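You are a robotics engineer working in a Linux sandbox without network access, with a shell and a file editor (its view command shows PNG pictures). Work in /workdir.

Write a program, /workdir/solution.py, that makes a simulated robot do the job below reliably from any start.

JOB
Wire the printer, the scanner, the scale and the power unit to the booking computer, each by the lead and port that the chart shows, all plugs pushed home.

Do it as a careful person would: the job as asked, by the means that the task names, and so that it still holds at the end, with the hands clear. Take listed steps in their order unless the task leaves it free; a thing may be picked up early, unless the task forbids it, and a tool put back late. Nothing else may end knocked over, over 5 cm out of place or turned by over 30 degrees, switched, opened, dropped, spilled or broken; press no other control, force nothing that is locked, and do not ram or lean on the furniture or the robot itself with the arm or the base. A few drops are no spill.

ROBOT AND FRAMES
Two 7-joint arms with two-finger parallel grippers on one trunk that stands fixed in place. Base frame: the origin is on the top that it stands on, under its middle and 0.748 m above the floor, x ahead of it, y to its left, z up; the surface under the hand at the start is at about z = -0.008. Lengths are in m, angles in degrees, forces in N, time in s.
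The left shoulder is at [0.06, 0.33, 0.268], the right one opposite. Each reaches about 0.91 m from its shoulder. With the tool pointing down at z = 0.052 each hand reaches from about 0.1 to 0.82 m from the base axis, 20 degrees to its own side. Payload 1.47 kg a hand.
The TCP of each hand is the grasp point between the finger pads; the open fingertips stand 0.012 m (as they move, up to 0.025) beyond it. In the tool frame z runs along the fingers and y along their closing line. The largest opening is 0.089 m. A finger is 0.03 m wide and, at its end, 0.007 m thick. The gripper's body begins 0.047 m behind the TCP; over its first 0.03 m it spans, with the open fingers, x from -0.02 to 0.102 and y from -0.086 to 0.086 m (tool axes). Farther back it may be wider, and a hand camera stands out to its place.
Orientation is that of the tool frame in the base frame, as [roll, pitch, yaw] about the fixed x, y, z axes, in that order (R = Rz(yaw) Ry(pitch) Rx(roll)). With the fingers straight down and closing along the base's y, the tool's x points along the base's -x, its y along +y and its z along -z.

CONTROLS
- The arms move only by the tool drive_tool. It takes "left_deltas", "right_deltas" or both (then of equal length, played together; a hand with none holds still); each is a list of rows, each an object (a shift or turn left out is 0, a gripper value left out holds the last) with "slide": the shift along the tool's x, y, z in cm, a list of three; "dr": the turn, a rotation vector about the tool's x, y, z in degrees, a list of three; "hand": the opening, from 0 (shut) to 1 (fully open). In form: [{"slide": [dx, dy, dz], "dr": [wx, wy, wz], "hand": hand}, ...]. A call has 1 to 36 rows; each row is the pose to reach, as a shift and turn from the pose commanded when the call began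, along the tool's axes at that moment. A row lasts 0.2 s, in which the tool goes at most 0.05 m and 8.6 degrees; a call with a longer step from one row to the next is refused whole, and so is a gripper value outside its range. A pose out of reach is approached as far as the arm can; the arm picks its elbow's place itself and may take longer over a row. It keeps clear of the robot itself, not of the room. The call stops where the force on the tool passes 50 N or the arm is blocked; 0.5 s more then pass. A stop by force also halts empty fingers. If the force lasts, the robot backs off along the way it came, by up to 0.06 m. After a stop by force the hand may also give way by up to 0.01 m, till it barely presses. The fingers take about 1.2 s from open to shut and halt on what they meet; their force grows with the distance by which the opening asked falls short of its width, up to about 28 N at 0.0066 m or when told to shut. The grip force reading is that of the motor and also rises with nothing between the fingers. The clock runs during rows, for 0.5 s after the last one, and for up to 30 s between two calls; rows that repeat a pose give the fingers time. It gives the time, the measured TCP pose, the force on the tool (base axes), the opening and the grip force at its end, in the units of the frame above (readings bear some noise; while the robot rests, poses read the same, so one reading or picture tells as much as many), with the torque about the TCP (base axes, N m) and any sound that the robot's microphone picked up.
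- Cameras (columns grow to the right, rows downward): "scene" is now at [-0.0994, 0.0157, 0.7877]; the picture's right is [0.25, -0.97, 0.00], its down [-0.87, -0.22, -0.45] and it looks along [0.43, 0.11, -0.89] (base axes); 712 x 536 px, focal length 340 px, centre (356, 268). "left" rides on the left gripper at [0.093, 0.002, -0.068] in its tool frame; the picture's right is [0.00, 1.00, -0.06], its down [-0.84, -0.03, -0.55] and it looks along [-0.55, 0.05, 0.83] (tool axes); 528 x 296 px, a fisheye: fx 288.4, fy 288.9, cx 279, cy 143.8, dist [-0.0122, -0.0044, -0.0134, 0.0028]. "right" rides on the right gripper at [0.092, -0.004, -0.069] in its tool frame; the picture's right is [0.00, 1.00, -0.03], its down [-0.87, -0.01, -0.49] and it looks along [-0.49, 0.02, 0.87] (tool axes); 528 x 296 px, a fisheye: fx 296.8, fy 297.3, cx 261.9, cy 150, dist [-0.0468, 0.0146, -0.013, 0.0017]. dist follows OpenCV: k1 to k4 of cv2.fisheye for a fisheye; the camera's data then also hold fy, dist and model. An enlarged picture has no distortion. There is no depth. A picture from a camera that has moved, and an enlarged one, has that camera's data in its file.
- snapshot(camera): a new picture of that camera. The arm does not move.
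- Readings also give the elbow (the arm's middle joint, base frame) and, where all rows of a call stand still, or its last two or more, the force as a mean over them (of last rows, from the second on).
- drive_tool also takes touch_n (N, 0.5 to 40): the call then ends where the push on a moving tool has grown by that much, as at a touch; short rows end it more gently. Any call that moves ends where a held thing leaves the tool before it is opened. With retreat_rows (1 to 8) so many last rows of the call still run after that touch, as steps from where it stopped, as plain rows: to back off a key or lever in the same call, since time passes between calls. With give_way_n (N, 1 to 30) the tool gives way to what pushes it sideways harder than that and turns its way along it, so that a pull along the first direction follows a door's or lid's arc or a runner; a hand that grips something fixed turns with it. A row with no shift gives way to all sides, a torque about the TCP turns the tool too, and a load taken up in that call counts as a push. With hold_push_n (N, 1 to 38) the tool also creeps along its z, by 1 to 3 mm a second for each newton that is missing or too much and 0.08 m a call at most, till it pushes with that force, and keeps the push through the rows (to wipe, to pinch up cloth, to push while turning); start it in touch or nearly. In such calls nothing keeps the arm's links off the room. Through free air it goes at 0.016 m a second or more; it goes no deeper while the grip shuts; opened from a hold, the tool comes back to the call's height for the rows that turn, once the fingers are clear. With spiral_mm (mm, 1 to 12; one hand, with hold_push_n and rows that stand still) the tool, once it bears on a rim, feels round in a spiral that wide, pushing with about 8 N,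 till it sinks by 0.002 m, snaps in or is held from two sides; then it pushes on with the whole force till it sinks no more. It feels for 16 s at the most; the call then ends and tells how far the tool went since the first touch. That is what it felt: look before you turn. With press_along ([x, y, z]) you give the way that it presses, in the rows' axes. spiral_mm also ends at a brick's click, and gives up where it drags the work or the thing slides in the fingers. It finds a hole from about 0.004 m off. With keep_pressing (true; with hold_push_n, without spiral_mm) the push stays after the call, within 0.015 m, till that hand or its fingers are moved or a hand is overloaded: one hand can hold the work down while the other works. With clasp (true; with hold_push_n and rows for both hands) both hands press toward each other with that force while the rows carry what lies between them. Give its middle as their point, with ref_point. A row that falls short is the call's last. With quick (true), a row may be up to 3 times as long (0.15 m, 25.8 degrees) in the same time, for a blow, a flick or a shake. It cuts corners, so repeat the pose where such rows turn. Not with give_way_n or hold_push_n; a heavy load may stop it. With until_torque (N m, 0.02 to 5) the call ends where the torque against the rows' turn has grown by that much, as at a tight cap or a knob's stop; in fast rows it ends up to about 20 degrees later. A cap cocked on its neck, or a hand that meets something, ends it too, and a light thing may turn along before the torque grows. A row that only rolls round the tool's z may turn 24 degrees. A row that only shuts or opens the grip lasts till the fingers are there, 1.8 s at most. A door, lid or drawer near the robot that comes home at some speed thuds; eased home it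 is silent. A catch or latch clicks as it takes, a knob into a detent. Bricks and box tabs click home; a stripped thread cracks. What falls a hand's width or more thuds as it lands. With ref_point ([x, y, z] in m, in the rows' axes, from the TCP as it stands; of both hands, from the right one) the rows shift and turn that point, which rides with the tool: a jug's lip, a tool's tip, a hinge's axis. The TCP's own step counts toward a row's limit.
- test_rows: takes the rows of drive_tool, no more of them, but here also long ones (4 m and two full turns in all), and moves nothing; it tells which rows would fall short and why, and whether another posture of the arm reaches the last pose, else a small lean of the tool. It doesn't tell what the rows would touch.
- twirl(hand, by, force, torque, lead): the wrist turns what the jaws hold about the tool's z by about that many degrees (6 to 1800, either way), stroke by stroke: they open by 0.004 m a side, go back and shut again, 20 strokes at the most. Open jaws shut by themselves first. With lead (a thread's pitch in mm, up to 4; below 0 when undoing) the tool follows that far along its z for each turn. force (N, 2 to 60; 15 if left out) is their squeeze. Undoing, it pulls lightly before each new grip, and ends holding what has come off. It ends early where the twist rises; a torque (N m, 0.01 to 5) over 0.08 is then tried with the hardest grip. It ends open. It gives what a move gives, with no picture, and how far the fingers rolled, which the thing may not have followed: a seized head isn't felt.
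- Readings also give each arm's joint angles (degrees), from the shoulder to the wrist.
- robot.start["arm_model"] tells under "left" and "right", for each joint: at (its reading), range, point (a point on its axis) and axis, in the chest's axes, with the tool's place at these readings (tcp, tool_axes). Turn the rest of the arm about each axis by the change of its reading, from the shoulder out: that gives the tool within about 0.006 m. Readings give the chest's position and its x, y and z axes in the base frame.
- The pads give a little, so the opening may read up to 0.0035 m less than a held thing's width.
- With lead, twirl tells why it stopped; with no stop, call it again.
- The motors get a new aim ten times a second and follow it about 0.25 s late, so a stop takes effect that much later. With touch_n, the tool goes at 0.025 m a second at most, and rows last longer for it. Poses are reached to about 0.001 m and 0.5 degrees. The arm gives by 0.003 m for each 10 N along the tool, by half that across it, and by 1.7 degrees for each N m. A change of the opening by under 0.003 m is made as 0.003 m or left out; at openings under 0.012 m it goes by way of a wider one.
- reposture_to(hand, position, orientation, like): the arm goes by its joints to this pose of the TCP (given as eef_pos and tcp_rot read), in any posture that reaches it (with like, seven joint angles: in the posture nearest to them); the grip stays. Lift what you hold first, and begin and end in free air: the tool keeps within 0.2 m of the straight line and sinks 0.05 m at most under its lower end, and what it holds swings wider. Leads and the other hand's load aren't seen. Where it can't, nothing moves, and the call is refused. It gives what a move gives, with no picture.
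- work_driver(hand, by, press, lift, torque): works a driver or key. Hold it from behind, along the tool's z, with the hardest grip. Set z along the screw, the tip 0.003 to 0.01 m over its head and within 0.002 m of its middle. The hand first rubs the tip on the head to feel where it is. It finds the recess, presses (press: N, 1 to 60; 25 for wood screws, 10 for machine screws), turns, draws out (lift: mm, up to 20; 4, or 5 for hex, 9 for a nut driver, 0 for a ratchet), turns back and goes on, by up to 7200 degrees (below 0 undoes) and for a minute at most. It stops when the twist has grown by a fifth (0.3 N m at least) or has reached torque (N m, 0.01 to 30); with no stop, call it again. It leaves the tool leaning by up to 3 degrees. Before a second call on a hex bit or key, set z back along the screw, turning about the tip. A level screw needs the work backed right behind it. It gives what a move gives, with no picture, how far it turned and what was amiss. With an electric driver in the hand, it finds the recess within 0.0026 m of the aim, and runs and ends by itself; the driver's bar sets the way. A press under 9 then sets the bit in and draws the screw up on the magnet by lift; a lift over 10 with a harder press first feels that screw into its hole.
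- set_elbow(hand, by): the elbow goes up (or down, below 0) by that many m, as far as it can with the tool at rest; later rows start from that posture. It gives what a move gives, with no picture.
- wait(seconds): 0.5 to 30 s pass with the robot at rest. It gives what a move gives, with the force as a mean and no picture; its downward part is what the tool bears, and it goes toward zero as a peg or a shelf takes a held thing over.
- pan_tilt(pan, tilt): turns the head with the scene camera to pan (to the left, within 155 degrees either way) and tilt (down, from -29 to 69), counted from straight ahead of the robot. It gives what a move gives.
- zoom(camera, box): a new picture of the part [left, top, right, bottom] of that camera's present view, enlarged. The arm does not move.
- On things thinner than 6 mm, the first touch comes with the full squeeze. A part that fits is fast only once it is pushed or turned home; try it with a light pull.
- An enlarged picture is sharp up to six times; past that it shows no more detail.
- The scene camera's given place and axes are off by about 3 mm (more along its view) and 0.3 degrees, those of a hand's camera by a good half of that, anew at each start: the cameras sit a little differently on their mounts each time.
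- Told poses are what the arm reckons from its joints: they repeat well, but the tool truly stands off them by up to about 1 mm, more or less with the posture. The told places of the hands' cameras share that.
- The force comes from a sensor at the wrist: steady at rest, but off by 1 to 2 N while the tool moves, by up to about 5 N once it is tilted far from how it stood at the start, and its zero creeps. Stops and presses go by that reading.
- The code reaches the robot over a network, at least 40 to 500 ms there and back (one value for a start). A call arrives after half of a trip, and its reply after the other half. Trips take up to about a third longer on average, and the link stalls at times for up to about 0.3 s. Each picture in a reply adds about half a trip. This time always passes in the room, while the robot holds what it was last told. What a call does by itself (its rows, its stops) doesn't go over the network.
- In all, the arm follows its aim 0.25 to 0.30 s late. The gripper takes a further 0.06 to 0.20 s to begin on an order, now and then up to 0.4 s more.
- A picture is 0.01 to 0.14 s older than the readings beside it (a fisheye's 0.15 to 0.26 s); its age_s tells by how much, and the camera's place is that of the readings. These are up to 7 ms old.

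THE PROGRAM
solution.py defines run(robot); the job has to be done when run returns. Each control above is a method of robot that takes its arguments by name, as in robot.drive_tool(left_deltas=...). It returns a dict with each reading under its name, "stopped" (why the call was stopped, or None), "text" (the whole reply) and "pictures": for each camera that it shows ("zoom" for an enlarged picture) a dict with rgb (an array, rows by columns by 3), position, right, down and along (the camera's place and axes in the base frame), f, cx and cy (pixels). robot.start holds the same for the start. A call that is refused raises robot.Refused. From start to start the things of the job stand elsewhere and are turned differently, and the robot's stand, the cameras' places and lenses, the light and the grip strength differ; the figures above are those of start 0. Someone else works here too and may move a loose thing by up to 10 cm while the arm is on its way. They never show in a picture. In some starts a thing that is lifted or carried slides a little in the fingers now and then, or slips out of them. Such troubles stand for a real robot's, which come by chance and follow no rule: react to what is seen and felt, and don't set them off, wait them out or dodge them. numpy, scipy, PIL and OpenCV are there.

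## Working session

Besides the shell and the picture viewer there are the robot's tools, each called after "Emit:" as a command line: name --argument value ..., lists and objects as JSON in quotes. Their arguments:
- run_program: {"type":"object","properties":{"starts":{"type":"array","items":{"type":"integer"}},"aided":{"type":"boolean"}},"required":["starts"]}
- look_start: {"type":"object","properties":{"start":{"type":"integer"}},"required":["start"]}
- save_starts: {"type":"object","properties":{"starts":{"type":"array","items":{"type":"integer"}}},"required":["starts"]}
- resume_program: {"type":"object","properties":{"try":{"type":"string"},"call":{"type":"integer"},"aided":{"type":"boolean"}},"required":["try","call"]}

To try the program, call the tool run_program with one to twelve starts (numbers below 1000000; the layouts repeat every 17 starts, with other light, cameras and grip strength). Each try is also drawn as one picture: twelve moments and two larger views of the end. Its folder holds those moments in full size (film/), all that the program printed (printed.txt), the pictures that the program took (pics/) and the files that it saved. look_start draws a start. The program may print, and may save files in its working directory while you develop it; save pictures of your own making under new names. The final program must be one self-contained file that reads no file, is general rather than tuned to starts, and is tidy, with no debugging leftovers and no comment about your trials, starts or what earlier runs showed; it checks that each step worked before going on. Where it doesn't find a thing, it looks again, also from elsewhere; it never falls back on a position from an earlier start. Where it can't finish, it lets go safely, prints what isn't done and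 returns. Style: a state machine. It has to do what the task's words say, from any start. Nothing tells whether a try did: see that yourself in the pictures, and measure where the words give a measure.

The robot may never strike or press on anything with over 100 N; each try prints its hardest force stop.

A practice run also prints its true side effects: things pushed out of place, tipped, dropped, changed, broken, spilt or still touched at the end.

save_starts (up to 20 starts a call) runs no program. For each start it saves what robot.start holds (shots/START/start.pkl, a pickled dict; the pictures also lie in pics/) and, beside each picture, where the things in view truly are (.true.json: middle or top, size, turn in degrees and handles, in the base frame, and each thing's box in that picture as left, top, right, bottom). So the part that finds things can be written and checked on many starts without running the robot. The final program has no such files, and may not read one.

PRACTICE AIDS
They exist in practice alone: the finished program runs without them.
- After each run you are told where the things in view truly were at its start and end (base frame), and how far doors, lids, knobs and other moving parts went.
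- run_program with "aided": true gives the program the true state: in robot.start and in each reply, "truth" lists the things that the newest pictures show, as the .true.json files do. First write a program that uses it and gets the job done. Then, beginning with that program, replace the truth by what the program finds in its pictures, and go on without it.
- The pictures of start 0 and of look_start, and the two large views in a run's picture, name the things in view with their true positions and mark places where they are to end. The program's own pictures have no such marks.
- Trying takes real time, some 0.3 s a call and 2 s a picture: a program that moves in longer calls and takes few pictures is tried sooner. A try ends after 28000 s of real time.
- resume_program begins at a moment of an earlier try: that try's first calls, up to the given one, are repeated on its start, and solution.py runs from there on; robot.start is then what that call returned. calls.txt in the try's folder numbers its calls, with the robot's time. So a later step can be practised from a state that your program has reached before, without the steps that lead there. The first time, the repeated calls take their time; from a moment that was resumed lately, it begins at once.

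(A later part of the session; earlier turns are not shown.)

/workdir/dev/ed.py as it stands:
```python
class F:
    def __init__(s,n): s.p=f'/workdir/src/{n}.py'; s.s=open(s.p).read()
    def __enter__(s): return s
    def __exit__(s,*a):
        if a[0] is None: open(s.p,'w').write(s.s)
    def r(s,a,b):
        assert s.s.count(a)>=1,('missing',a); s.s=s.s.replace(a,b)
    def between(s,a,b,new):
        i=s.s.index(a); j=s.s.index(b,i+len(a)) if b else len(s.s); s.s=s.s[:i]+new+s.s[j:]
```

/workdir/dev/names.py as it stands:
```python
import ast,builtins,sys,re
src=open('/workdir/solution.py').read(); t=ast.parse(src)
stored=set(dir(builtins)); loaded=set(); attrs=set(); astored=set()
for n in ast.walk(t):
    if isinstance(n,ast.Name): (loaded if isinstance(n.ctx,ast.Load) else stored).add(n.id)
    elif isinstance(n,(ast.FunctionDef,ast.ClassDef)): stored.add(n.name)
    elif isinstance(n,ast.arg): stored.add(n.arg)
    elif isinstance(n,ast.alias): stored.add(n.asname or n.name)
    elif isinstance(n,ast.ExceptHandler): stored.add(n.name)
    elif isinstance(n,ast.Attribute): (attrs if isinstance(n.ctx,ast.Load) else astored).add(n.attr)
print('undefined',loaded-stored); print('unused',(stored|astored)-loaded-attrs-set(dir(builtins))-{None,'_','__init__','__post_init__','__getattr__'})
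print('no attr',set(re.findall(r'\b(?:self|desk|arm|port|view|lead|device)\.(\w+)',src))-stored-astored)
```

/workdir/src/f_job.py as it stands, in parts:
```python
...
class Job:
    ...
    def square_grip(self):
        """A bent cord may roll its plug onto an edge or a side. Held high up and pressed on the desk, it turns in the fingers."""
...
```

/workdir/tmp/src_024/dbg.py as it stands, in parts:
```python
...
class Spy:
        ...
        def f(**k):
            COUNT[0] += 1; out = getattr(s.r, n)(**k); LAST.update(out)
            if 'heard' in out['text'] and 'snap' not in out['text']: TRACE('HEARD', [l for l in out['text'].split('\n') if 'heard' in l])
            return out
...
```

```bash
cd /workdir && sed -n 252,266p src/f_job.py; cat src/b_vision.py
```

```text
            raise StepFailed("the cord is not in the fingers by itself")
        self.carry(poses, step=0.005, touch_n=5)
        self.way_back = [end]
        self.put_down(CORD_OPENING)
        return self.choose

    def fetch_plug(self):
        """Brings the plug in front of its port, a little lower."""
        port, lead = self.task, self.task.lead
        way = port.way(self.pick(STRAIGHT))
        if self.arm.gap > lead.width and not lead.round_port:
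            self.square_grip()
        if not (lead.round_port or self.holds_squarely(0.002)):
            port.kinked, port.awkward = True, False
            raise StepFailed("the cord has rolled the plug over")

# ---------------------------------------------------------------- what the things look like

# Each tone is a range of some of these logarithms: light (brightness against the desk's), red and blue (against
# green), tint (their distance from the desk's), above and below (a narrow thing's brightness against what lies
# round it), stripes (fine contrast).
SLACK = {"light": 0.13, "red": 0.06, "blue": 0.06, "tint": 0.05, "above": 0.06, "below": 0.10, "stripes": 0.015}
TONES = {
    "desk": {"light": (-0.70, 0.18), "tint": (0.0, 0.07)},
    "pale": {"light": (0.10, 2.0), "red": (-0.08, 0.10), "blue": (-0.20, 0.02)},
    "paper": {"light": (-0.30, 2.0), "red": (-0.06, 0.10), "blue": (-0.22, -0.02)},
    "shaded": {"light": (-0.60, 0.40), "red": (-0.10, 0.08), "blue": (-0.18, 0.02)},
    "grey": {"light": (-0.65, -0.08), "red": (-0.12, 0.02), "blue": (-0.06, 0.07)},
    "display": {"light": (-0.35, 0.20), "red": (-0.20, -0.06), "blue": (-0.30, -0.12)},
    "slate": {"light": (-3.0, -0.15), "red": (-0.30, 0.05), "blue": (-0.10, 0.20)},
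    "steel": {"light": (-3.0, -0.10), "red": (-0.25, 0.10), "blue": (-0.14, 0.13)},
    "dim": {"light": (-3.0, -0.38), "red": (-0.25, 0.10), "blue": (-0.14, 0.13)},
    "dark": {"light": (-3.0, -0.55), "red": (-0.25, 0.10), "blue": (-0.14, 0.13)},
    "blue": {"light": (-1.9, -0.30), "red": (-0.60, -0.12), "blue": (0.20, 0.70)},
    "red": {"light": (-2.3, -0.30), "red": (0.35, 4.0), "blue": (-0.50, 0.80)},
    "grille": {"light": (-1.5, -0.05), "stripes": (0.045, 1.0)},
    "WHITE": {"light": (-0.10, 2.0), "red": (-0.08, 0.10), "blue": (-0.18, 0.04), "above": (0.22, 9.0)},
    "BLACK": {"light": (-3.0, -0.35), "red": (-0.25, 0.15), "blue": (-0.18, 0.18), "below": (0.45, 9.0)},
    "ORANGE": {"light": (-1.0, 1.0), "red": (0.36, 2.0), "blue": (-4.0, -0.30)},
    "YELLOW": {"light": (-1.0, 1.0), "red": (-0.05, 0.26), "blue": (-4.0, -0.45)},
}
OFF_WHITE = np.array([0.985, 1.0, 0.965])


@dataclass
class Block:
    """A box with rounded edges, in its thing's frame. Its tones are those of its top and its sides."""
    x: tuple
    y: tuple
    z: tuple
    radius: float
    top: str
    side: str = None
    lean: float = 0.0
    outlined: bool = True

    def __post_init__(self):
        bounds = np.array([self.x, self.y, self.z], float)
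        self.axes = turn("y", self.lean)
        self.middle, self.half = self.axes @ bounds.mean(axis=1), np.diff(bounds)[:, 0] / 2

    def own(self, points):
        return (points - self.middle) @ self.axes

    def distance(self, points):
        return np.linalg.norm(np.maximum(np.abs(self.own(points)) - self.half, 0), axis=1)

    def corners(self, margin):
        return self.middle + np.array(list(itertools.product((1, -1), repeat=3))) * (self.half + margin) @ self.axes.T

    def hides(self, points, eye):
        points, eye = self.own(points), self.own(eye)
        rays, half = eye - points + 1e-12, self.half - 0.35 * self.radius
        first, second = (-half - points) / rays, (half - points) / rays
        enter, leave = np.minimum(first, second).max(axis=1), np.maximum(first, second).min(axis=1)
        return (enter < leave) & (leave > 1e-4)

    def faces(self, eye, spacing):
        """A tone and a grid of points for each face that looks toward the eye."""
        sight = self.own(eye) / np.linalg.norm(self.own(eye))
        spreads = [np.linspace(-1, 1, max(int(half / spacing), 4)) * max(half - 0.7 * spacing, 0.7 * half) for half in self.half]
        for axis, tone in enumerate((self.side, self.side, self.top)):
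            if tone and abs(sight[axis]) > 0.25 and np.delete(self.half, axis).min() > 0.002:
                grid = itertools.product(*spreads[:axis], [np.sign(sight[axis]) * self.half[axis]], *spreads[axis + 1:])
                yield tone, self.middle + np.array(list(grid)) @ self.axes.T

    def edges(self, eye, spacing):
        """Points along each edge in sight, the directions across it, and the tone inside if it is an outline."""
        eye, core = self.own(eye), np.maximum(self.half - self.radius, 0)
        for (i, j), signs in itertools.product(((0, 1), (0, 2), (1, 2)), itertools.product((1, -1), repeat=2)):
            along = 3 - i - j
            seen = [axis for axis, sign in zip((i, j), signs) if sign * eye[axis] > self.half[axis]]
            count = int(2 * core[along] / spacing)
            if not (self.outlined and seen and count):
                continue
            outward = np.zeros(3)
            outward[[i, j]] = signs
            points = outward * core + np.outer((np.arange(count) + 0.5) / count * 2 - 1, np.eye(3)[along] * core)
            across = np.cross(np.eye(3)[along], eye - points)
            across *= np.where(across @ outward < 0, -1, 1)[:, None] / np.linalg.norm(across, axis=1)[:, None]
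            points = points + self.radius * (across if len(seen) == 1 else outward / np.sqrt(2))
            tone = None if len(seen) == 2 else self.top if seen == [2] else self.side
            yield self.middle + points @ self.axes.T, across @ self.axes.T, tone


@dataclass
class Shape:
    """Blocks on the desk. x runs from a device's front to its back, and from a plug's cord to its tip."""
    blocks: list
    spacing: float = 0.008
    ground: str = None

    def in_sight(self, block, points, eye):
        hidden = [other.hides(points, eye) for other in self.blocks if other.radius and other is not block]
        return ~np.any(hidden + [np.zeros(len(points), bool)], axis=0)

    def edges(self, eye, blocks=None, spacing=None):
        for block in blocks or self.blocks:
            for points, across, tone in block.edges(eye, spacing or self.spacing):
                keep = self.in_sight(block, points, eye)
                yield points[keep], across[keep], tone

    def patches(self, eye):
        """Groups of (tone, points): one that should not show the tones, round the outline, then one for each block."""
        toned = [block for block in self.blocks if block.top or block.side]
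        groups = [[(tone, (points + self.spacing * across)[::2]) for points, across, tone in self.edges(eye, toned) if tone]]
        groups += [[(tone, points[self.in_sight(block, points, eye)]) for tone, points in block.faces(eye, self.spacing)] for block in toned]
        if self.ground:
            groups += [[(self.ground, (points + 1.5 * self.spacing * across)[np.sign(across[:, 1].round(2)) == side])
                        for points, across, tone in self.edges(eye, toned) if tone] for side in (1, -1)]
        return [[(tone, points) for tone, points in group if len(points)] for group in groups]


def span(width, middle=0.0):
    return middle - width / 2, middle + width / 2


DEPTH = 0.11
FRONT = -DEPTH / 2
PORT_HEIGHT = 0.036


def case(width, height, top, side):
    return Block(span(DEPTH), span(width), (0.004, height), 0.003, top, side)


def grille(width, height):
    return Block(span(0.06, 0.006), span(width), (height, height + 0.0005), 0.0, "grille")


DEVICES = {
    "COMPUTER": Shape([case(0.24, 0.064, None, "dim"), grille(0.203, 0.064)]),
    "PRINTER": Shape([case(0.13, 0.094, "paper", "shaded"),
                      Block(span(0.063, 0.016), span(0.104), (0.088, 0.111), 0.006, "grey"),
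                      Block(span(0.005, -0.032), span(0.088), (0.094, 0.0945), 0.0, None)]),
    "SCANNER": Shape([case(0.085, 0.064, "dark", "dark"),
                      Block(span(0.046, 0.030), span(0.072), (0.110, 0.166), 0.008, "dark", "dark"),
                      Block((0.006, 0.007), span(0.055), (0.116, 0.157), 0.0, None, "red")]),
    "SCALE": Shape([case(0.14, 0.064, "pale", "shaded"),
                    Block(span(0.070, 0.016), span(0.133), (0.066, 0.071), 0.0, "steel"),
                    Block(span(0.020, -0.038), span(0.060), (0.064, 0.0645), 0.0, "display")]),
    "POWER UNIT": Shape([case(0.08, 0.070, "blue", "blue"), grille(0.043, 0.070)]),
}
PORT_NAMES = ("PRINT", "SPARE", "SCAN", "SCALE", "POWER")
PORT_PITCH = 0.046
BODY = 0.028
CORD = 0.0045
CORD_OPENING = CORD + 0.012


@dataclass
class Lead:
    """The sizes of a lead's plugs and of the ports that take them."""
    colour: str
    width: float
    height: float
    tip: float
    tip_size: tuple
    port: tuple
    round_port: bool = False

    @property
    def opening(self):
        return self.width + 0.009

    @property
    def diagonal(self):
        return np.hypot(self.width, self.height)

    def roll(self, gap):
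        """How far a plug is rolled over between fingers that hold it by its edges at this gap."""
        return bearing((self.width, self.height)) - np.degrees(np.arccos(min(gap / self.diagonal, 1.0)))

    @cached_property
    def plug(self):
        level, colour, (tip_width, tip_height) = self.height / 2, self.colour, self.tip_size
        return Shape([Block(span(BODY), span(self.width), (0.0, self.height), 0.002, colour, colour),
                      Block((-0.034, -BODY / 2), span(0.0055), span(0.0055, level), 0.002, colour),
                      Block((BODY / 2, BODY / 2 + self.tip), span(tip_width), span(tip_height, level), 0.0, None)],
                     0.004, "desk")

    @cached_property
    def cord(self):
        return Shape([Block(span(0.03), span(CORD), (0.0, CORD), 0.002, self.colour, self.colour)], 0.005, "desk")


LEADS = {lead.colour: lead for lead in (
    Lead("WHITE", 0.018, 0.011, 0.009, (0.012, 0.0045), (0.0144, 0.0067)),
    Lead("ORANGE", 0.018, 0.011, 0.009, (0.012, 0.0045), (0.0144, 0.0067)),
    Lead("YELLOW", 0.017, 0.014, 0.013, (0.0117, 0.008), (0.014, 0.0104)),
    Lead("BLACK", 0.013, 0.013, 0.010, (0.005, 0.005), (0.0077, 0.0077), True))}

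CHART_LEAN = 30.0
CHART = Shape([Block((0.0, 0.003), span(0.42), (0.05, 0.306), 0.0, None, None, CHART_LEAN),
               Block((-0.0005, 0.0), (-0.06, 0.21), (0.05, 0.306), 0.0, None, "paper", CHART_LEAN, False),
               Block((-0.0005, 0.0), (-0.202, -0.072), (0.045, 0.263), 0.0, None, "slate", CHART_LEAN)], 0.01)
CHART_ROWS = 0.206 - 0.0463 * np.arange(4)


# ---------------------------------------------------------------- pictures

def usual_colour(rgb):
    """The colour that most of these pixels are near to."""
    pixels = rgb.reshape(-1, 3)
    pixels = np.log(pixels[::max(len(pixels) // 3000, 1)] + 8.0)
    tones = np.c_[pixels.mean(axis=1) / 0.2, (pixels[:, 0] - pixels[:, 1]) / 0.035, (pixels[:, 2] - pixels[:, 1]) / 0.035]
    near = np.abs(tones[::15, None] - tones).max(axis=2) < 1
    return np.exp(np.median(pixels[near[near.sum(axis=1).argmax()]], axis=0)) - 8.0


class View:
    """A picture together with its camera."""

    def __init__(self, picture):
        self.picture = picture
        self.rgb = np.asarray(picture["rgb"], np.float32)
        self.eye = np.array(picture["position"], float)
        self.axes = np.array([picture["right"], picture["down"], picture["along"]], float).T
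        self.scale = picture["f"] * abs(self.axes[2, 2]) / self.eye[2]
        self.desk_colour, self.balance = None, np.ones(3)
        self.fingers = []
        self.maps = {}

    def project(self, points):
        camera = self.picture
        x, y, z = np.moveaxis((points - self.eye) @ self.axes, -1, 0)
        if camera.get("model") == "fisheye":
            radius = np.hypot(x, y) + 1e-9
            angle = np.arctan2(radius, z)
            scale = angle * np.polyval([*camera["dist"][::-1], 1.0], angle ** 2) / radius
        else:
            scale = 1 / np.maximum(z, 1e-3)
        return camera["cx"] + camera["f"] * x * scale, camera["cy"] + camera.get("fy", camera["f"]) * y * scale

    def shows(self, points):
        column, row = self.project(points)
        return (column > 2) & (row > 2) & (column < self.rgb.shape[1] - 2) & (row < self.rgb.shape[0] - 2)

    def sample(self, image, points, border=cv2.BORDER_REPLICATE):
        column, row = (np.float32(value - 0.5) for value in self.project(points))
        return cv2.remap(image, column, row, cv2.INTER_LINEAR, borderMode=border)

    def blurred(self, image, point, size):
        """The image, smoothed over a length in metres at the point."""
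        pixels = size * self.picture["f"] / np.linalg.norm(point - self.eye)
        return cv2.GaussianBlur(image, (0, 0), max(pixels, 0.5))

    def flatten(self, middle, right, up, width, height, pitch):
        """A rectangle in space as it looks from straight in front."""
        across, upward = np.meshgrid(np.arange(pitch - width, width, 2 * pitch) / 2, np.arange(height - pitch, -height, -2 * pitch) / 2)
        return self.sample(self.blurred(self.rgb, middle, 0.4 * pitch), middle + across[..., None] * right + upward[..., None] * up)

    def without(self, image, solids):
        """The image with zeros where any of the convex solids, each given by its corners, would show."""
        image = np.array(image, np.float32)
        for corners in solids:
            cv2.fillConvexPoly(image, cv2.convexHull(np.int32(np.c_[self.project(corners)])), 0)
        return image

    def square(self, size):
        """A square of pixels that covers about that size on the desk."""
        return np.ones((int(size * self.scale / 2) * 2 + 1,) * 2, np.uint8)

    @cached_property
    def features(self):
        rgb = cv2.GaussianBlur(self.rgb, (0, 0), 0.6)
        logs, desk = (np.log(np.float32(colour) * np.float32(self.balance) + 4) for colour in (rgb, self.desk_colour))
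        red, blue = logs[..., 0] - logs[..., 1], logs[..., 2] - logs[..., 1]
        light = np.log((rgb.mean(axis=2) + 1) / np.float32(self.desk_colour.mean()))
        contrast = cv2.GaussianBlur(np.abs(light - cv2.GaussianBlur(light, (0, 0), 0.002 * self.scale)), (0, 0), 0.0025 * self.scale)
        return {"light": light, "red": red, "blue": blue, "tint": np.hypot(red - desk[0] + desk[1], blue - desk[2] + desk[1]),
                "above": cv2.morphologyEx(light, cv2.MORPH_TOPHAT, self.square(0.03)),
                "below": cv2.morphologyEx(light, cv2.MORPH_BLACKHAT, self.square(0.03)),
                "stripes": cv2.morphologyEx(contrast, cv2.MORPH_OPEN, self.square(0.02))}

    def likeness(self, tone):
        """For each pixel, from 0 to 1, how well it fits the tone."""
        if tone not in self.maps:
            misfit = sum(((self.features[name] - np.clip(self.features[name], *limits)) / SLACK[name]) ** 2
                         for name, limits in TONES[tone].items())
            self.maps[tone] = self.without(np.exp(-misfit), self.fingers)
        return self.maps[tone]

    def strands(self, colours):
        """For each pixel, from 0 to 1, how much it looks like a lead of one of the colours."""
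        return np.minimum(np.max([self.likeness(colour) for colour in colours], axis=0), 1 - self.likeness("desk"))

    def tone_fit(self, shape, place, shifts):
        """How well the shape's tones are there, and end at its outline, for each shift of the place."""
        shares = []
        for group in shape.patches(place.local(self.eye)):
            found = [self.sample(self.likeness(tone), place.world(points) + shifts[:, None], cv2.BORDER_CONSTANT)
                     for tone, points in group]
            shares.append(np.hstack(found).mean(axis=1) if found else np.full(len(shifts), 0.4))
        return (1 - 0.8 * shares[0]) * np.prod(np.add(shares[1:], 0.003), axis=0) ** 0.5

    def edge_fit(self, shape, place, reach, width):
        """Moves the place by up to about reach till the shape's edges lie on the picture's. Gives it with their strength."""
        image = self.blurred(np.sqrt(self.rgb / self.desk_colour.mean()).astype(np.float32),
                             place.world(shape.blocks[0].middle), 0.7 * width)
        points, across, _ = zip(*shape.edges(place.local(self.eye), spacing=min(shape.spacing, 3 * width)))
        points, across = np.vstack(points), np.vstack(across) * width
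        shown = self.shows(place.world(points))
        if shown.mean() < 0.4:
            return place, 0.0
        pairs = np.stack([points + across, points - across])[:, shown]
        lever = np.radians(np.hypot(*shape.blocks[0].half[:2]))

        def strength(shifts, arc):
            turned = Place(place.origin, place.heading + arc / lever).world(pairs)
            outer, inner = (self.sample(image, side + shifts[:, None]) for side in turned)
            step = np.linalg.norm(outer - inner, axis=2)
            return (step / (step + 0.15)).mean(axis=1, dtype=float)

        steps = np.arange(-round(reach / width), round(reach / width) + 1) * width
        shifts = level_grid(steps, steps)
        table = np.array([strength(shifts, arc) for arc in steps])
        arc, shift = np.unravel_index(table.argmax(), table.shape)
        start = np.array([*shifts[shift, :2], steps[arc]])
        best = minimize(lambda v: -strength(np.array([[v[0], v[1], 0.0]]), v[2])[0], start, method="Nelder-Mead",
                        options={"initial_simplex": start + 0.5 * width * np.eye(4, 3), "xatol": width / 20, "fatol": 1e-3})
        return Place(place.origin + (*best.x[:2], 0.0), place.heading + best.x[2] / lever), -best.fun

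    def candidates(self, shape, spots, headings, count, least_fit=0.15):
        """The best places for the shape by its tones, among the spots and headings."""
        best = np.zeros((len(spots), 2))
        sectors = np.round(np.arctan2(*(spots - self.eye).T[1::-1]) / 0.3)
        for sector, heading in itertools.product(np.unique(sectors), headings):
            inside = np.flatnonzero(sectors == sector)
            middle = spots[inside].mean(axis=0)
            fit = self.tone_fit(shape, Place(middle, heading), spots[inside] - middle)
            better = fit > best[inside, 0]
            best[inside[better]] = np.c_[fit, np.full(len(fit), heading)][better]
        for _ in range(count):
            if not len(spots) or best[:, 0].max() < least_fit:
                return
            index = best[:, 0].argmax()
            yield Place(spots[index], best[index, 1])
            best[np.linalg.norm(spots - spots[index], axis=1) < 3 * shape.spacing, 0] = 0

    def refine(self, shape, place):
        """(score, place) for the best fit of the shape near a place."""
        place, _ = self.edge_fit(shape, place, 1.2 * shape.spacing, 0.4 * shape.spacing)
        place, edges = self.edge_fit(shape, place, 0.25 * shape.spacing, 0.25 * shape.spacing)
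        return edges * self.tone_fit(shape, place, np.zeros((1, 3)))[0], place

    def find(self, shape, spots, headings, count=3, guess=None):
        """(score, place) for the places where the shape seems to be, the best first."""
        steps = np.arange(-8, 9) * shape.spacing / 2
        near, turns = level_grid(steps, steps), np.arange(-9, 10, 3)
        places = [next(self.candidates(shape, place.world(near), place.heading + turns, 1), place)
                  for place in self.candidates(shape, spots, headings, count)]
        found = sorted((self.refine(shape, place) for place in places + [guess] if place), key=lambda item: -item[0])
        return [(score, place) for rank, (score, place) in enumerate(found)
                if all(place.distance(better.origin) > 0.03 for _, better in found[:rank])]

    def best(self, shape, spots, headings, least_score, guess=None):
        found = self.find(shape, spots, headings, guess=guess)
        return found[0][1] if found and found[0][0] > least_score else None


def mosaic(whole, parts, enlargement):
    """One sharp picture from a pinhole camera's whole view and enlarged parts of it."""
    picture = {**whole, **{key: whole[key] * enlargement for key in ("f", "cx", "cy")}}
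    rgb = cv2.resize(whole["rgb"], None, fx=enlargement, fy=enlargement, interpolation=cv2.INTER_CUBIC).astype(np.float32)
    for part in parts:
        scale = picture["f"] / part["f"]
        matrix = np.array([[scale, 0, picture["cx"] - 0.5 - scale * (part["cx"] - 0.5)],
                           [0, scale, picture["cy"] - 0.5 - scale * (part["cy"] - 0.5)]])
        rows, columns = (np.minimum(np.minimum(np.arange(n), np.arange(n)[::-1]) / 25, 1) for n in part["rgb"].shape[:2])
        weight, sharp = (cv2.warpAffine(np.float32(image), matrix, rgb.shape[1::-1], flags=cv2.INTER_CUBIC)
                         for image in (np.outer(rows, columns), part["rgb"]))
        rgb += weight[..., None] * (sharp - rgb)
    return {**picture, "rgb": np.clip(rgb, 0, 255)}


def level_grid(xs, ys, z=0.0):
    return np.stack(np.meshgrid(xs, ys, [z], indexing="ij"), axis=-1).reshape(-1, 3)


def word_fit(patch, word, heights):
    """How much some part of the patch looks like the word, in letters that are so many pixels high."""
    sheet = Image.new("L", (600, 100))
    ImageDraw.Draw(sheet).text((20, 20), word, 255, ImageFont.load_default(60), stroke_width=1)
    left, top, right, bottom = sheet.getbbox()
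    printed = np.float32(sheet.crop((left - 8, top - 6, right + 8, bottom + 6)))
    grey = cv2.GaussianBlur(patch.mean(axis=2), (0, 0), 1.0)
    fits = [0.0]
    for height, stretch in itertools.product(heights, np.arange(0.92, 1.15, 0.03)):
        scale = height / (bottom - top)
        model = cv2.GaussianBlur(cv2.resize(printed, None, fx=scale * stretch, fy=scale, interpolation=cv2.INTER_AREA), (0, 0), 1.0)
        if np.less_equal(model.shape, grey.shape).all():
            fits.append(np.abs(cv2.matchTemplate(np.diff(grey), np.diff(model), cv2.TM_CCOEFF_NORMED)).max())
    return max(fits)


def read_words(patches, words, heights):
    """Which of the words stands in each patch, if each is used once at most."""
    fits = np.array([[word_fit(patch, word, heights) for word in words] for patch in patches])
    rows, columns = linear_sum_assignment(fits, maximize=True)
    TRACE("words", fits[rows, columns].round(2))
    if np.sum(fits[rows, columns] >= np.maximum(fits.max(axis=1), 0.62)) < min(len(patches), len(words) - 1):
        raise StepFailed("the writing could not be read")
    return [words[column] for column in columns]


def read_chart(view, place):
    """(device, colour of the lead, port of the computer) for each row of the chart."""
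    right, up = -place.axes[:, 1], (place.axes @ turn("y", CHART_LEAN))[:, 2]

    def column(words, middle, rise, heights):
        patches = [view.flatten(place.origin + middle * right + (row + rise) * up, right, up, 0.15, 0.055, 0.001) for row in CHART_ROWS]
        return read_words(patches, words, heights)

    return list(zip(column(list(DEVICES)[1:], -0.133, 0.002, range(11, 20)), column(list(LEADS), 0.0, 0.012, range(12, 17)),
                    column(PORT_NAMES, 0.137, -0.002, range(16, 22))))


def port_fit(view, port, lead, reach):
    """How strongly the rim of the lead's port shows, for shifts of its place along the front. Gives both."""
    half = np.array(lead.port) / 2 - 0.0006
    if lead.round_port:
        across = np.array([(np.cos(angle), np.sin(angle)) for angle in np.radians(np.arange(-41, 319, 360 / 40))])
        rim = across * half
    else:
        across = np.repeat([(1, 0), (0, 1), (-1, 0), (0, -1)], 10, axis=0)
        rim = (across + across[:, ::-1] * np.tile(np.linspace(-0.85, 0.85, 10), 4)[:, None]) * half
    shifts = level_grid(*(np.arange(-limit, limit + 1e-6, 0.0002) for limit in reach))[:, [2, 0, 1]]
    light = view.blurred(np.log(view.rgb.mean(axis=2) + 6), port.origin, 0.0002)
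    on_rim, in_hole = (view.sample(light, port.world(np.insert(rim + offset * across, 0, 0, axis=1) + shifts[:, None]))
                       for offset in (0.0003, -0.0006))
    sides = np.tanh((on_rim - in_hole) / 0.3).reshape(len(shifts), 4, -1).mean(axis=2)
    return (sides.mean(axis=1) + sides.min(axis=1)) / 2, shifts


def find_port(view, port, lead, reach):
    """The shift from the supposed place of a port to the real one, in its own axes."""
    fits, shifts = port_fit(view, port, lead, reach)
    TRACE("port", round(fits.max(), 2), (shifts[fits.argmax()] * 1000).round(1))
    if fits.max() < 0.3:
        raise StepFailed("a port is not where it should be")
    return shifts[fits > 0.95 * fits.max()].mean(axis=0)
```

```bash
cd /workdir && cp -r src tmp/src_034 && cat > tmp/e1.py <<'EOF'
import sys; sys.path.insert(0,'dev')
from ed import F
with F('f_job') as f:
    f.r('''        if self.arm.gap > lead.width and not lead.round_port:
            self.square_grip()
''','''        for _ in range(3):
            if self.arm.gap > lead.width + 0.0007 and not lead.round_port:
                self.square_grip()
''')
EOF
python tmp/e1.py && python dev/build.py && python dev/names.py; grep -n "gap " runs/025*/log.txt 2>/dev/null | head; ls; cat dev/build.py
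```

```text
1853 lines
undefined set()
unused {'time'}
no attr set()
runs/025_start22/log.txt:111:   cord gap 0.0036
runs/025_start22/log.txt:194:   cord gap 0.0036
runs/025_start22/log.txt:203:   cord gap 0.0036
runs/025_start22/log.txt:212:   cord gap 0.0031
runs/025_start22/log.txt:221:   cord gap 0.0036
runs/025_start23/log.txt:67:   gap 0.0189
runs/025_start23/log.txt:68:   gap 0.0189
runs/025_start23/log.txt:194:   cord gap 0.0036
runs/025_start23/log.txt:202:   gap 0.0185
runs/025_start23/log.txt:203:   gap 0.0185
dev
pics
runs
shots
solution.py
src
start0
tmp
import sys,re
parts=[open(f'/workdir/src/{n}.py').read() for n in('a_head','b_vision','c_arm','d_cameras','e_desk','f_job')]
parts=[p.strip('\n')+'\n\n\n' for p in parts]
if 'final' in sys.argv:
    s=''.join(parts).rstrip('\n')+'\n'
    s='\n'.join(l for l in s.split('\n') if not re.search(r'\b(TRACE|DEBUG|SAVE|STATE|ABORT)\(|^\s+log( = |\.append)',l))
else:
    s=''.join(parts[:1]+[open('/workdir/src/dbg.py').read()]+parts[1:]).replace('Job(robot).run()','Job(Spy(robot)).run()')
compile(s,'s','exec'); open('/workdir/solution.py','w').write(s); print(len(s.split('\n')),'lines')
```

Emit:
run_program --starts '[68,35,36,37,38,41]' --aided true

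```text
start 68: the program ran to its end; ended at 1218 s after 752 calls; force stops 0; side effects: none; picture: runs/035_start68/film.png
truly, at the start (base frame, m): white lead middle [0.203, 0.299, -0.005]; white plug middle [0.209, 0.526, -0.003], turned -9.0 degrees; white plug middle [0.258, 0.104, -0.003], turned -110.0 degrees; orange lead middle [0.247, 0.226, -0.004]; orange plug middle [0.299, 0.388, -0.003], turned -63.0 degrees; orange plug middle [0.302, 0.031, -0.003], turned -173.0 degrees; yellow lead middle [0.353, -0.036, -0.005]; yellow plug middle [0.37, 0.167, -0.001], turned -5.0 degrees; yellow plug middle [0.335, -0.239, -0.001], turned 175.0 degrees; black lead middle [0.161, -0.043, -0.005]; black plug middle [0.144, 0.191, -0.002], turned -8.0 degrees; black plug middle [0.287, -0.236, -0.002], turned -128.0 degrees; wiring chart middle [0.637, 0.001, 0.124], turned -87.0 degrees; desk scale middle [0.454, -0.111, 0.027], turned -86.0 degrees; booking computer middle [0.469, 0.112, 0.024], turned -87.0 degrees; desk scanner middle [0.403, 0.295, 0.075], turned -85.0 degrees
truly, at the end (base frame, m): white lead middle [0.293, 0.323, 0.009]; white plug middle [0.401, 0.441, 0.028], turned -89.0 degrees; white plug middle [0.404, 0.204, 0.027], turned -89.0 degrees; orange lead middle [0.302, 0.209, 0.009]; orange plug middle [0.403, 0.303, 0.028], turned -89.0 degrees; orange plug middle [0.405, 0.111, 0.028], turned -89.0 degrees; yellow lead middle [0.31, -0.032, 0.009]; yellow plug middle [0.408, 0.066, 0.028], turned -89.0 degrees; yellow plug middle [0.41, -0.111, 0.028], turned -89.0 degrees; black lead middle [0.297, -0.116, 0.008]; black plug middle [0.407, 0.02, 0.028], turned -89.0 degrees; black plug middle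 [0.411, -0.251, 0.028], turned -89.0 degrees
752  All plugs are home.

start 35: the program ran to its end; ended at 1303 s after 826 calls; force stops 0; side effects: none; picture: runs/035_start35/film.png
truly, at the start (base frame, m): white lead middle [0.115, 0.063, 0.0]; white plug middle [0.206, 0.252, 0.003], turned -51.0 degrees; white plug middle [0.099, -0.161, 0.003], turned 169.0 degrees; orange lead middle [0.276, 0.079, 0.0]; orange plug middle [0.256, 0.289, 0.003], turned 5.0 degrees; orange plug middle [0.295, -0.132, 0.003], turned -175.0 degrees; yellow lead middle [0.373, -0.185, 0.001]; yellow plug middle [0.305, 0.003, 0.004], turned 21.0 degrees; yellow plug middle [0.366, -0.372, 0.004], turned 151.0 degrees; black lead middle [0.357, -0.075, 0.001]; black plug middle [0.318, 0.148, 0.004], turned 41.0 degrees; black plug middle [0.276, -0.293, 0.004], turned 126.0 degrees; desk scale middle [0.483, -0.291, 0.033], turned -92.0 degrees; power unit middle [0.481, -0.455, 0.032], turned -122.0 degrees; desk scanner middle [0.45, 0.161, 0.08], turned -79.0 degrees; booking computer middle [0.462, -0.062, 0.029], turned -91.0 degrees
truly, at the end (base frame, m): white lead middle [0.291, 0.143, 0.015]; white plug middle [0.393, 0.264, 0.033], turned -87.0 degrees; white plug middle [0.405, 0.026, 0.033], turned -87.0 degrees; orange lead middle [0.302, 0.028, 0.015]; orange plug middle [0.4, 0.125, 0.033], turned -87.0 degrees; orange plug middle [0.41, -0.065, 0.033], turned -87.0 degrees; yellow lead middle [0.319, -0.206, 0.015]; yellow plug middle [0.414, -0.112, 0.033], turned -87.0 degrees; yellow plug middle [0.423, -0.295, 0.033], turned -87.0 degrees; black lead middle [0.311, -0.3, 0.012]; black plug middle [0.414, -0.157,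 0.033], turned -87.0 degrees; black plug middle [0.428, -0.429, 0.033], turned -87.0 degrees
7  survey: the POWER UNIT is not in sight
826  All plugs are home.

start 36: the program ran to its end; ended at 1178 s after 729 calls; force stops 0; side effects: none; picture: runs/035_start36/film.png
truly, at the start (base frame, m): white lead middle [0.199, 0.206, 0.002]; white plug middle [0.3, 0.377, 0.005], turned -60.0 degrees; white plug middle [0.212, -0.013, 0.005], turned -177.0 degrees; orange lead middle [0.29, 0.064, 0.002]; orange plug middle [0.29, 0.275, 0.005], turned 2.0 degrees; orange plug middle [0.267, -0.145, 0.005], turned 169.0 degrees; yellow lead middle [0.307, -0.119, 0.003]; yellow plug middle [0.333, 0.081, 0.006], turned -2.0 degrees; yellow plug middle [0.271, -0.315, 0.006], turned 169.0 degrees; black lead middle [0.389, -0.184, 0.002]; black plug middle [0.384, 0.042, 0.006], turned 47.0 degrees; black plug middle [0.281, -0.398, 0.006], turned 137.0 degrees; desk scanner middle [0.475, 0.155, 0.082], turned -86.0 degrees; desk scale middle [0.479, -0.261, 0.035], turned -95.0 degrees; waybill printer middle [0.413, 0.326, 0.055], turned -49.0 degrees; booking computer middle [0.488, -0.039, 0.031], turned -86.0 degrees
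truly, at the end (base frame, m): white lead middle [0.297, 0.162, 0.016]; white plug middle [0.397, 0.285, 0.035], turned -86.0 degrees; white plug middle [0.413, 0.048, 0.035], turned -86.0 degrees; orange lead middle [0.339, 0.015, 0.015]; orange plug middle [0.406, 0.151, 0.035], turned -86.0 degrees; orange plug middle [0.419, -0.044, 0.035], turned -86.0 degrees; yellow lead middle [0.34, -0.179, 0.016]; yellow plug middle [0.424, -0.09, 0.035], turned -86.0 degrees; yellow plug middle [0.436, -0.269, 0.035], turned -86.0 degrees; black lead middle [0.324, -0.275, 0.014]; black plug middle [0.425, -0.136, 0.035], turned -86.0 degrees; black plug middle [0.443, -0.403, 0.035], turned -86.0 degrees
729  All plugs are home.

start 37: the program ran to its end; ended at 1567 s after 882 calls; force stops 0; side effects: none; picture: runs/035_start37/film.png
truly, at the start (base frame, m): white lead middle [0.275, 0.225, -0.007]; white plug middle [0.234, 0.429, -0.004], turned 48.0 degrees; white plug middle [0.286, 0.006, -0.004], turned -153.0 degrees; orange lead middle [0.235, 0.161, -0.007]; orange plug middle [0.216, 0.348, -0.004], turned 51.0 degrees; orange plug middle [0.237, -0.027, -0.004], turned -128.0 degrees; yellow lead middle [0.383, -0.001, -0.006]; yellow plug middle [0.375, 0.202, -0.003], turned 2.0 degrees; yellow plug middle [0.391, -0.204, -0.003], turned -178.0 degrees; black lead middle [0.324, -0.074, -0.006]; black plug middle [0.302, 0.171, -0.003], turned 5.0 degrees; black plug middle [0.347, -0.32, -0.003], turned -175.0 degrees; waybill printer middle [0.444, 0.48, 0.046], turned -94.0 degrees; desk scanner middle [0.475, 0.335, 0.073], turned -98.0 degrees; wiring chart middle [0.635, 0.06, 0.123], turned -90.0 degrees;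 desk scale middle [0.461, -0.087, 0.026], turned -93.0 degrees
truly, at the end (base frame, m): white lead middle [0.314, 0.345, 0.009]; white plug middle [0.408, 0.46, 0.026], turned -90.0 degrees; white plug middle [0.411, 0.226, 0.026], turned -90.0 degrees; orange lead middle [0.311, 0.248, 0.007]; orange plug middle [0.411, 0.335, 0.026], turned -90.0 degrees; orange plug middle [0.412, 0.134, 0.026], turned -90.0 degrees; yellow lead middle [0.314, -0.005, 0.01]; yellow plug middle [0.414, 0.088, 0.026], turned -90.0 degrees; yellow plug middle [0.415, -0.089, 0.026], turned -90.0 degrees; black lead middle [0.303, -0.089, 0.005]; black plug middle [0.413, 0.042, 0.026], turned -90.0 degrees; black plug middle [0.414, -0.227, 0.026], turned -90.0 degrees
678 WHITE>COMPUTER reel_in: the left arm was stopped: stopped in row 9 (left hand): the force on the tool changed by as much as was asked; the comman
882  All plugs are home.

start 38: the program ran to its end; ended at 1387 s after 831 calls; force stops 1, the hardest at 55 N; side effects: none; picture: runs/035_start38/film.png
truly, at the start (base frame, m): white lead middle [0.179, 0.044, 0.003]; white plug middle [0.252, 0.255, 0.005], turned -7.0 degrees; white plug middle [0.094, -0.167, 0.005], turned 172.0 degrees; orange lead middle [0.344, 0.012, 0.003]; orange plug middle [0.366, 0.195, 0.005], turned -39.0 degrees; orange plug middle [0.371, -0.176, 0.005], turned 145.0 degrees; yellow lead middle [0.334, -0.095, 0.004]; yellow plug middle [0.265, 0.087, 0.007], turned 27.0 degrees; yellow plug middle [0.345, -0.292, 0.007], turned 178.0 degrees; black lead middle [0.311, -0.124, 0.004]; black plug middle [0.391, 0.105, 0.006], turned -30.0 degrees; black plug middle [0.293, -0.367, 0.006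], turned -176.0 degrees; desk scanner middle [0.479, 0.149, 0.083], turned -87.0 degrees; waybill printer middle [0.45, 0.332, 0.055], turned -36.0 degrees; desk scale middle [0.468, -0.26, 0.035], turned -92.0 degrees; booking computer middle [0.462, -0.044, 0.032], turned -95.0 degrees
truly, at the end (base frame, m): white lead middle [0.308, 0.169, 0.017]; white plug middle [0.422, 0.285, 0.036], turned -92.0 degrees; white plug middle [0.412, 0.049, 0.036], turned -92.0 degrees; orange lead middle [0.316, 0.07, 0.017]; orange plug middle [0.416, 0.155, 0.036], turned -92.0 degrees; orange plug middle [0.408, -0.042, 0.036], turned -92.0 degrees; yellow lead middle [0.307, -0.189, 0.019]; yellow plug middle [0.408, -0.088, 0.036], turned -92.0 degrees; yellow plug middle [0.401, -0.258, 0.036], turned -92.0 degrees; black lead middle [0.293, -0.274, 0.015]; black plug middle [0.405, -0.134, 0.036], turned -93.0 degrees; black plug middle [0.394, -0.403, 0.036], turned -92.0 degrees
634 YELLOW>COMPUTER fetch_plug: the fingers do not get down beside the plug
831  All plugs are home.

start 41: the program ran to its end; ended at 1657 s after 863 calls; force stops 0; side effects: none; picture: runs/035_start41/film.png
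truly, at the start (base frame, m): white lead middle [0.224, -0.473, 0.002]; white plug middle [0.246, -0.249, 0.005], turned -5.0 degrees; white plug middle [0.107, -0.646, 0.005], turned 104.0 degrees; orange lead middle [0.289, -0.226, 0.003]; orange plug middle [0.302, -0.028, 0.005], turned -17.0 degrees; orange plug middle [0.328, -0.418, 0.005], turned 179.0 degrees; yellow lead middle [0.194, -0.473, 0.003]; yellow plug middle [0.282, -0.3, 0.006], turned -31.0 degrees; yellow plug middle [0.209, -0.657, 0.006], turned -147.0 degrees; black lead middle [0.354, -0.42, 0.003]; black plug middle [0.348, -0.173, 0.006], turned 1.0 degrees; black plug middle [0.36, -0.667, 0.006], turned -179.0 degrees; waybill printer middle [0.435, -0.103, 0.055], turned -86.0 degrees; desk scanner middle [0.434, -0.251, 0.082], turned -96.0 degrees; power unit middle [0.389, -0.842, 0.034], turned -101.0 degrees
truly, at the end (base frame, m): white lead middle [0.264, -0.227, 0.015]; white plug middle [0.371, -0.103, 0.035], turned -90.0 degrees; white plug middle [0.37, -0.344, 0.035], turned -90.0 degrees; orange lead middle [0.287, -0.328, 0.016]; orange plug middle [0.371, -0.251, 0.035], turned -90.0 degrees; orange plug middle [0.37, -0.435, 0.035], turned -92.0 degrees; yellow lead middle [0.27, -0.567, 0.017]; yellow plug middle [0.372, -0.482, 0.035], turned -90.0 degrees; yellow plug middle [0.372, -0.658, 0.035], turned -90.0 degrees; black lead middle [0.258, -0.661, 0.014]; black plug middle [0.37, -0.528, 0.035], turned -90.0 degrees; black plug middle [0.369, -0.801, 0.035], turned -90.0 degrees
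748 YELLOW>COMPUTER reel_in: neither the YELLOW plug nor its cord can be got at
760 YELLOW>COMPUTER reel_in: neither the YELLOW plug nor its cord can be got at
772 YELLOW>COMPUTER reel_in: neither the YELLOW plug nor its cord can be got at
784 YELLOW>COMPUTER reel_in: neither the YELLOW plug nor its cord can be got at
863  All plugs are home.
```

```bash
cd /workdir; cat dev/lg.py; N=2500 python dev/lg.py 035 38 600 680; grep -n "force on the tool passed\|flat\|55" runs/035_start38/log.txt | head; echo; N=3500 python dev/lg.py 035 41 640 863
```

```text
# lg.py run start [from to] : compact log ; env V=1 verbose
import sys,re,glob,os
V=os.environ.get('V')
for st in sys.argv[2].split(','):
  d=glob.glob(f'/workdir/runs/{sys.argv[1]}_start{st}')[0]; a,b=(int(sys.argv[3]),int(sys.argv[4])) if len(sys.argv)>3 else (0,1e9)
  out=f'== {st} (layout {int(st)%17}) '; on=False; last=''; opt=''
  for l in open(d+'/log.txt'):
    l=l.rstrip()
    if l[0].isdigit():
        w=l.split(); on=a<=int(w[0])<=b; t=' '.join(w[3:]); end=w[0]+' '+w[1]
        if '>' in t: t=t[0]+'>'+t.split('>')[1][:5]
        if on:
            if w[2]=='choose': last=''
            elif w[2]!='recover' and t!=last: out+=('\n' if '>' in t or V else ' ')+f'{w[0]} {t[:7]}: '+(opt if V else ''); last=t; opt=''
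            if w[2] in('draw_plug_out','shift_plug','search_plug','lift_device','reel_in','push_home'): out+=w[2].split('_')[0].upper()+' '
    elif on:
        l=re.sub(r'\s+',' ',l).replace('[ ','[').replace(' ]',']').replace('. ',' ').replace('.]',']').strip(); w=l.split()
        if w[0].isdigit():
            if 'as much' in l or not ('stopped' in l or 'reach' in l): continue
            out+=f"{w[0]} {'REACH' if 'reach' in l else 'STOP '+l.split('hand):')[-1][18:40]} | "; continue
        if w[0]=='options': opt='('+l[8:]+') '; continue
        if w[0]=='words' and not V: continue
        if l.startswith('in at 0.0 0.0') or (w[0]=='landing' and not V): continue
        if w[0]=='push':
            s=[x for x in w if ':' in x]; i=[k for k,x in enumerate(s) if '*' in x]
            l=f"push {s[i[0]-1] if i else 'NOSNAP'} {s[-1]} {w[-2]} {w[-1]}"
            if not V and i and abs(float(s[-1].split(':')[0])-dict(W=9,O=9,Y=13,B=10)[last[0]])<1.2: l='ok'
        if w[0]=='blocked': l='blk '+w[-3]
        if w[0]=='press':
            if not V: continue
            l=' '.join(w[:2]+w[-2:])
        if w[0]=='seated':
            if not V and abs(float(w[-4][1:]))<1.5: continue
        if not V:
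            if w[0]=='look' and max(abs(float(x.strip('[]'))) for x in w[1:])<9: continue
            if w[0]=='port' and float(w[1])>0.6 and abs(float(w[3]))<2: continue
            if w[0]=='out' and 2.5<float(w[1])<8: continue
            if w[0]=='plug' and len(w)==5 and float(w[1])>.3 and max(abs(float(x.strip('[]'))) for x in w[2:])<12: continue
            if w[0]=='ahead' and w[1] in('0.0','0') and float(w[3])<2.5: continue
            if w[0] in('calibrate','desk'): continue
        if w[0]=='begin': l=f"{w[1][0].upper()}{float(w[3]):.0f}{'f' if float(w[-2])<0 else ''}"; out+=l+' '; continue
        if 'fall short' in l: l='short:'+l.split('(')[1][:45]
        if w[0]=='!!!': l='!'+l.split(': ',1)[-1].replace('the ','')[:70]
        if w[0]=='refused': l='ref'
        out+=l[:120]+' | '
  print(out[:int(os.environ.get('N',3500))],end)
== 38 (layout 4) 
613 B>COMPU: 
623 Y>COMPU: L0 ahead None tips 14.6 | !fingers do not get down beside plug | 
645 Y>COMPU: REEL R0 reel [0.277 -0.022 -0.001] [0.047 -0.15 0] | cord gap 0.0036 | 
672 O>COMPU: R1 plug 0.25 [-2 -2] 4 | ahead None tips 5.4 |  831 t1386
50:   begin right 0 0.55 [-54. -27.  35. 131.  16.  73. 156.]
57:   options WP0.7/0.40 WC25.6/0.43 OS0.8/0.52 OC12.4/0.48 YS0.3/0.55 YC17.7/0.45 BP0.5/0.54 BC10.1/0.60
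84:326 t553 choose 
91:355 t608 aim_plug ORANGE>SCANNER
158:616 t1055 choose 
179:676 t1155 fetch_plug ORANGE>COMPUTER
185:     732 r [434.6, -45.6, 69.1] e [-26.8, 3.3, -7.8] F [-1.8, -0.2, 0.3] 0.0181 stopped in row 3 (right hand): the force on the tool passed its limit at 55 N (the readings are from 

== 41 (layout 7) 
646 B>COMPU: ok | 
678 O>COMPU: R2f ok | 
744 Y>COMPU: SEARCH R0 search -0.55 [(0.45, [0.23, -0.35])] | REEL !neither YELLOW plug nor its cord can be got at | 
756 Y>COMPU: SEARCH R0 search -0.55 [(0.42, [0.23, -0.35])] | REEL !neither YELLOW plug nor its cord can be got at | 
768 Y>COMPU: SEARCH R0 search -0.55 [(0.43, [0.23, -0.35])] | REEL !neither YELLOW plug nor its cord can be got at | 
780 Y>COMPU: SEARCH R0 search -0.55 [(0.43, [0.23, -0.35])] | REEL !neither YELLOW plug nor its cord can be got at | 
792 Y>COMPU: SEARCH R0 search -0.55 [(0.45, [0.23, -0.35])] | R2f ok | !!!! All plugs are home. |  862 t1651
```

```bash
cd /workdir && sed -n 175,200p runs/035_start38/log.txt | cut -c1-250; echo; grep -n -A70 "^744" runs/035_start41/log.txt | cut -c1-200 | head -80; cat dev/ov2.py; ls runs/035_start41/pics | tail -40 | tr '\n' ' '
```

```text
   options OC12.7/0.37 YC18.3/0.26
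672 t1144 approach_plug ORANGE>COMPUTER
   begin right 0 0.77 [ 64. -46. -20. 145. -15.  79. -24.]
   plug 0.25 [-2. -2.] 4 
676 t1155 fetch_plug ORANGE>COMPUTER
   ahead None tips 5.4
695 t1192 aim_plug ORANGE>COMPUTER
   out 5.3
   port 1.0 [0.  0.4 0.4]
700 t1198 push_plug ORANGE>COMPUTER
     732 r [434.6, -45.6, 69.1] e [-26.8, 3.3, -7.8] F [-1.8, -0.2, 0.3] 0.0181 stopped in row 3 (right hand): the force on the tool passed its limit at 55 N (the readings are from 
   push -1.7:-0 -0.9:-0 0.6:1 1.0:4 1.7:5 1.8:6 2.3:9 2.4:11 2.5:14 2.7:17 2.7:18 3.6:20 3.5:23 3.6:25 4.1:26 4.0:28 4.0:31 4.2:32 5.0:35 5.2:36 5.3:38 6.1:39 7.0:39 8.8:39 10.4:39 11.1:39 14.4:37 14.4:39 14.4:39 14.4:1 [1.3 1. ]
   in at 0.0 0.0
732 t1241 release_plug ORANGE>COMPUTER
735 t1246 choose 
   PORT ORANGE COMPUTER False True
742 t1252 press_home ORANGE>COMPUTER
   begin right 0 0.02 [  22.  -11.   19.  121.    4.   69. -138.]
   neck 0.0068
   push 9.0:-0 9.0:5 9.1:7 9.1:8 9.2:12 11.2:10* 11.2:13* 11.5:14* 11.7:17* 11.7:19* [ 1.1 -2.2]
762 t1287 release_plug ORANGE>COMPUTER
765 t1292 choose 
   options YC12.2/0.48
772 t1298 approach_plug YELLOW>COMPUTER
   begin left 0 0.12 [ 43.  -5.  17. 115.   1.  69. -54.]
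   plug 0.65 [-1.  0.] -1 

191:744 t1453 search_plug YELLOW>COMPUTER
192-   begin right 0 0.0 [-44. -21.  -5. 131.  -2.  70.  42.]
193-   search -0.55 [(0.45, [0.23, -0.35])]
194-748 t1462 approach_plug YELLOW>COMPUTER
195-748 t1462 reel_in YELLOW>COMPUTER
196-   !!! reel_in: neither the YELLOW plug nor its cord can be got at
197-748 t1462 recover YELLOW>COMPUTER
198-751 t1468 choose 
199-   options YC13.9/0.00
200-756 t1471 search_plug YELLOW>COMPUTER
201-   begin right 0 0.0 [-44. -21.  -5. 131.  -2.  70.  42.]
202-   search -0.55 [(0.42, [0.23, -0.35])]
203-760 t1479 approach_plug YELLOW>COMPUTER
204-760 t1479 reel_in YELLOW>COMPUTER
205-   !!! reel_in: neither the YELLOW plug nor its cord can be got at
206-760 t1479 recover YELLOW>COMPUTER
207-763 t1486 choose 
208-   options YC16.6/0.00
209-768 t1488 search_plug YELLOW>COMPUTER
210-   begin right 0 0.0 [-44. -21.  -5. 131.  -2.  70.  42.]
211-   search -0.55 [(0.43, [0.23, -0.35])]
212-772 t1497 approach_plug YELLOW>COMPUTER
213-772 t1497 reel_in YELLOW>COMPUTER
214-   !!! reel_in: neither the YELLOW plug nor its cord can be got at
215-772 t1497 recover YELLOW>COMPUTER
216-775 t1504 choose 
217-   options YC21.1/0.00
218-780 t1506 search_plug YELLOW>COMPUTER
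219-   begin right 0 0.0 [-44. -21.  -5. 131.  -2.  70.  42.]
220-   search -0.55 [(0.43, [0.23, -0.35])]
221-784 t1515 approach_plug YELLOW>COMPUTER
222-784 t1515 reel_in YELLOW>COMPUTER
223-   !!! reel_in: neither the YELLOW plug nor its cord can be got at
224-784 t1515 recover YELLOW>COMPUTER
225-787 t1521 choose 
226-   options YC27.4/0.00
227-792 t1524 search_plug YELLOW>COMPUTER
228-   begin right 0 0.0 [-44. -21.  -5. 131.  -2.  70.  42.]
229-   search -0.55 [(0.45, [0.23, -0.35])]
230-796 t1532 approach_plug YELLOW>COMPUTER
231-   begin right 0 2.13 [ 64. -33. -49. 129. 155. -76. -54.]
232-   plug 0.63 [5. 4.] 0 
233-804 t1549 fetch_plug YELLOW>COMPUTER
234-   ahead 0.0 tips 1.9
235-823 t1590 aim_plug YELLOW>COMPUTER
236-   out 6.6
237-   port 1.0 [ 0.   0.8 -4.4]
238-828 t1597 push_plug YELLOW>COMPUTER
239-   push -2.0:-0 -0.5:-0 1.0:-0 1.5:1 2.6:3 3.3:5 3.9:7 6.2:5 6.7:8 7.3:10 7.6:11 7.6:14 8.1:17 8.3:18 9.1:19 9.2:21 12.8:17* 13.0:20* [ 0.9 -0.9]
240-   in at 0.0 0.0
241-848 t1629 release_plug YELLOW>COMPUTER
242-851 t1635 choose 
243-862 t1651 finish 
244-   !!! All plugs are home.
# ov2.py cols width  run:start:num[:y:w] ...  (num = nearest overview at/after call)
import sys,glob
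sys.path.insert(0,'/workdir/dev')
from ov import *
cols,w=int(sys.argv[1]),int(sys.argv[2]); ims=[]
for a in sys.argv[3:]:
    p=a.split(':'); d=glob.glob(f'/workdir/runs/{p[0]}_start{p[1]}')[0]
    for n in p[2].split(','):
        n=min(nums(d)[1:],key=lambda k:abs(k-int(n))); v,m=overview(d,n)
        y=float(p[3]) if len(p)>3 else m-0.06; W=float(p[4]) if len(p)>4 else 0.95
        im=v.flatten(np.array([.32,y,0.005]),np.array([0,-1,0]),np.array([1,0,0]),W,.38,W/w).astype(np.uint8)[...,::-1].copy()
        cv2.putText(im,f'{p[1]}:{n}',(3,15),0,.5,(0,255,255),1); ims.append(im)
grid(ims,cols,'/workdir/tmp/a.png')
824_zoom.json 824_zoom.png 825_zoom.json 825_zoom.png 829_right.json 829_right.png 834_scene.json 834_scene.png 835_zoom.json 835_zoom.png 836_zoom.json 836_zoom.png 837_zoom.json 837_zoom.png 841_right.json 841_right.png 846_scene.json 846_scene.png 847_zoom.json 847_zoom.png 848_zoom.json 848_zoom.png 849_zoom.json 849_zoom.png 853_right.json 853_right.png 861_zoom.json 861_zoom.png 870_zoom.json 870_zoom.png 885_zoom.json 885_zoom.png 917_scene.json 917_scene.png 918_zoom.json 918_zoom.png 919_zoom.json 919_zoom.png 920_zoom.json 920_zoom.png 
```

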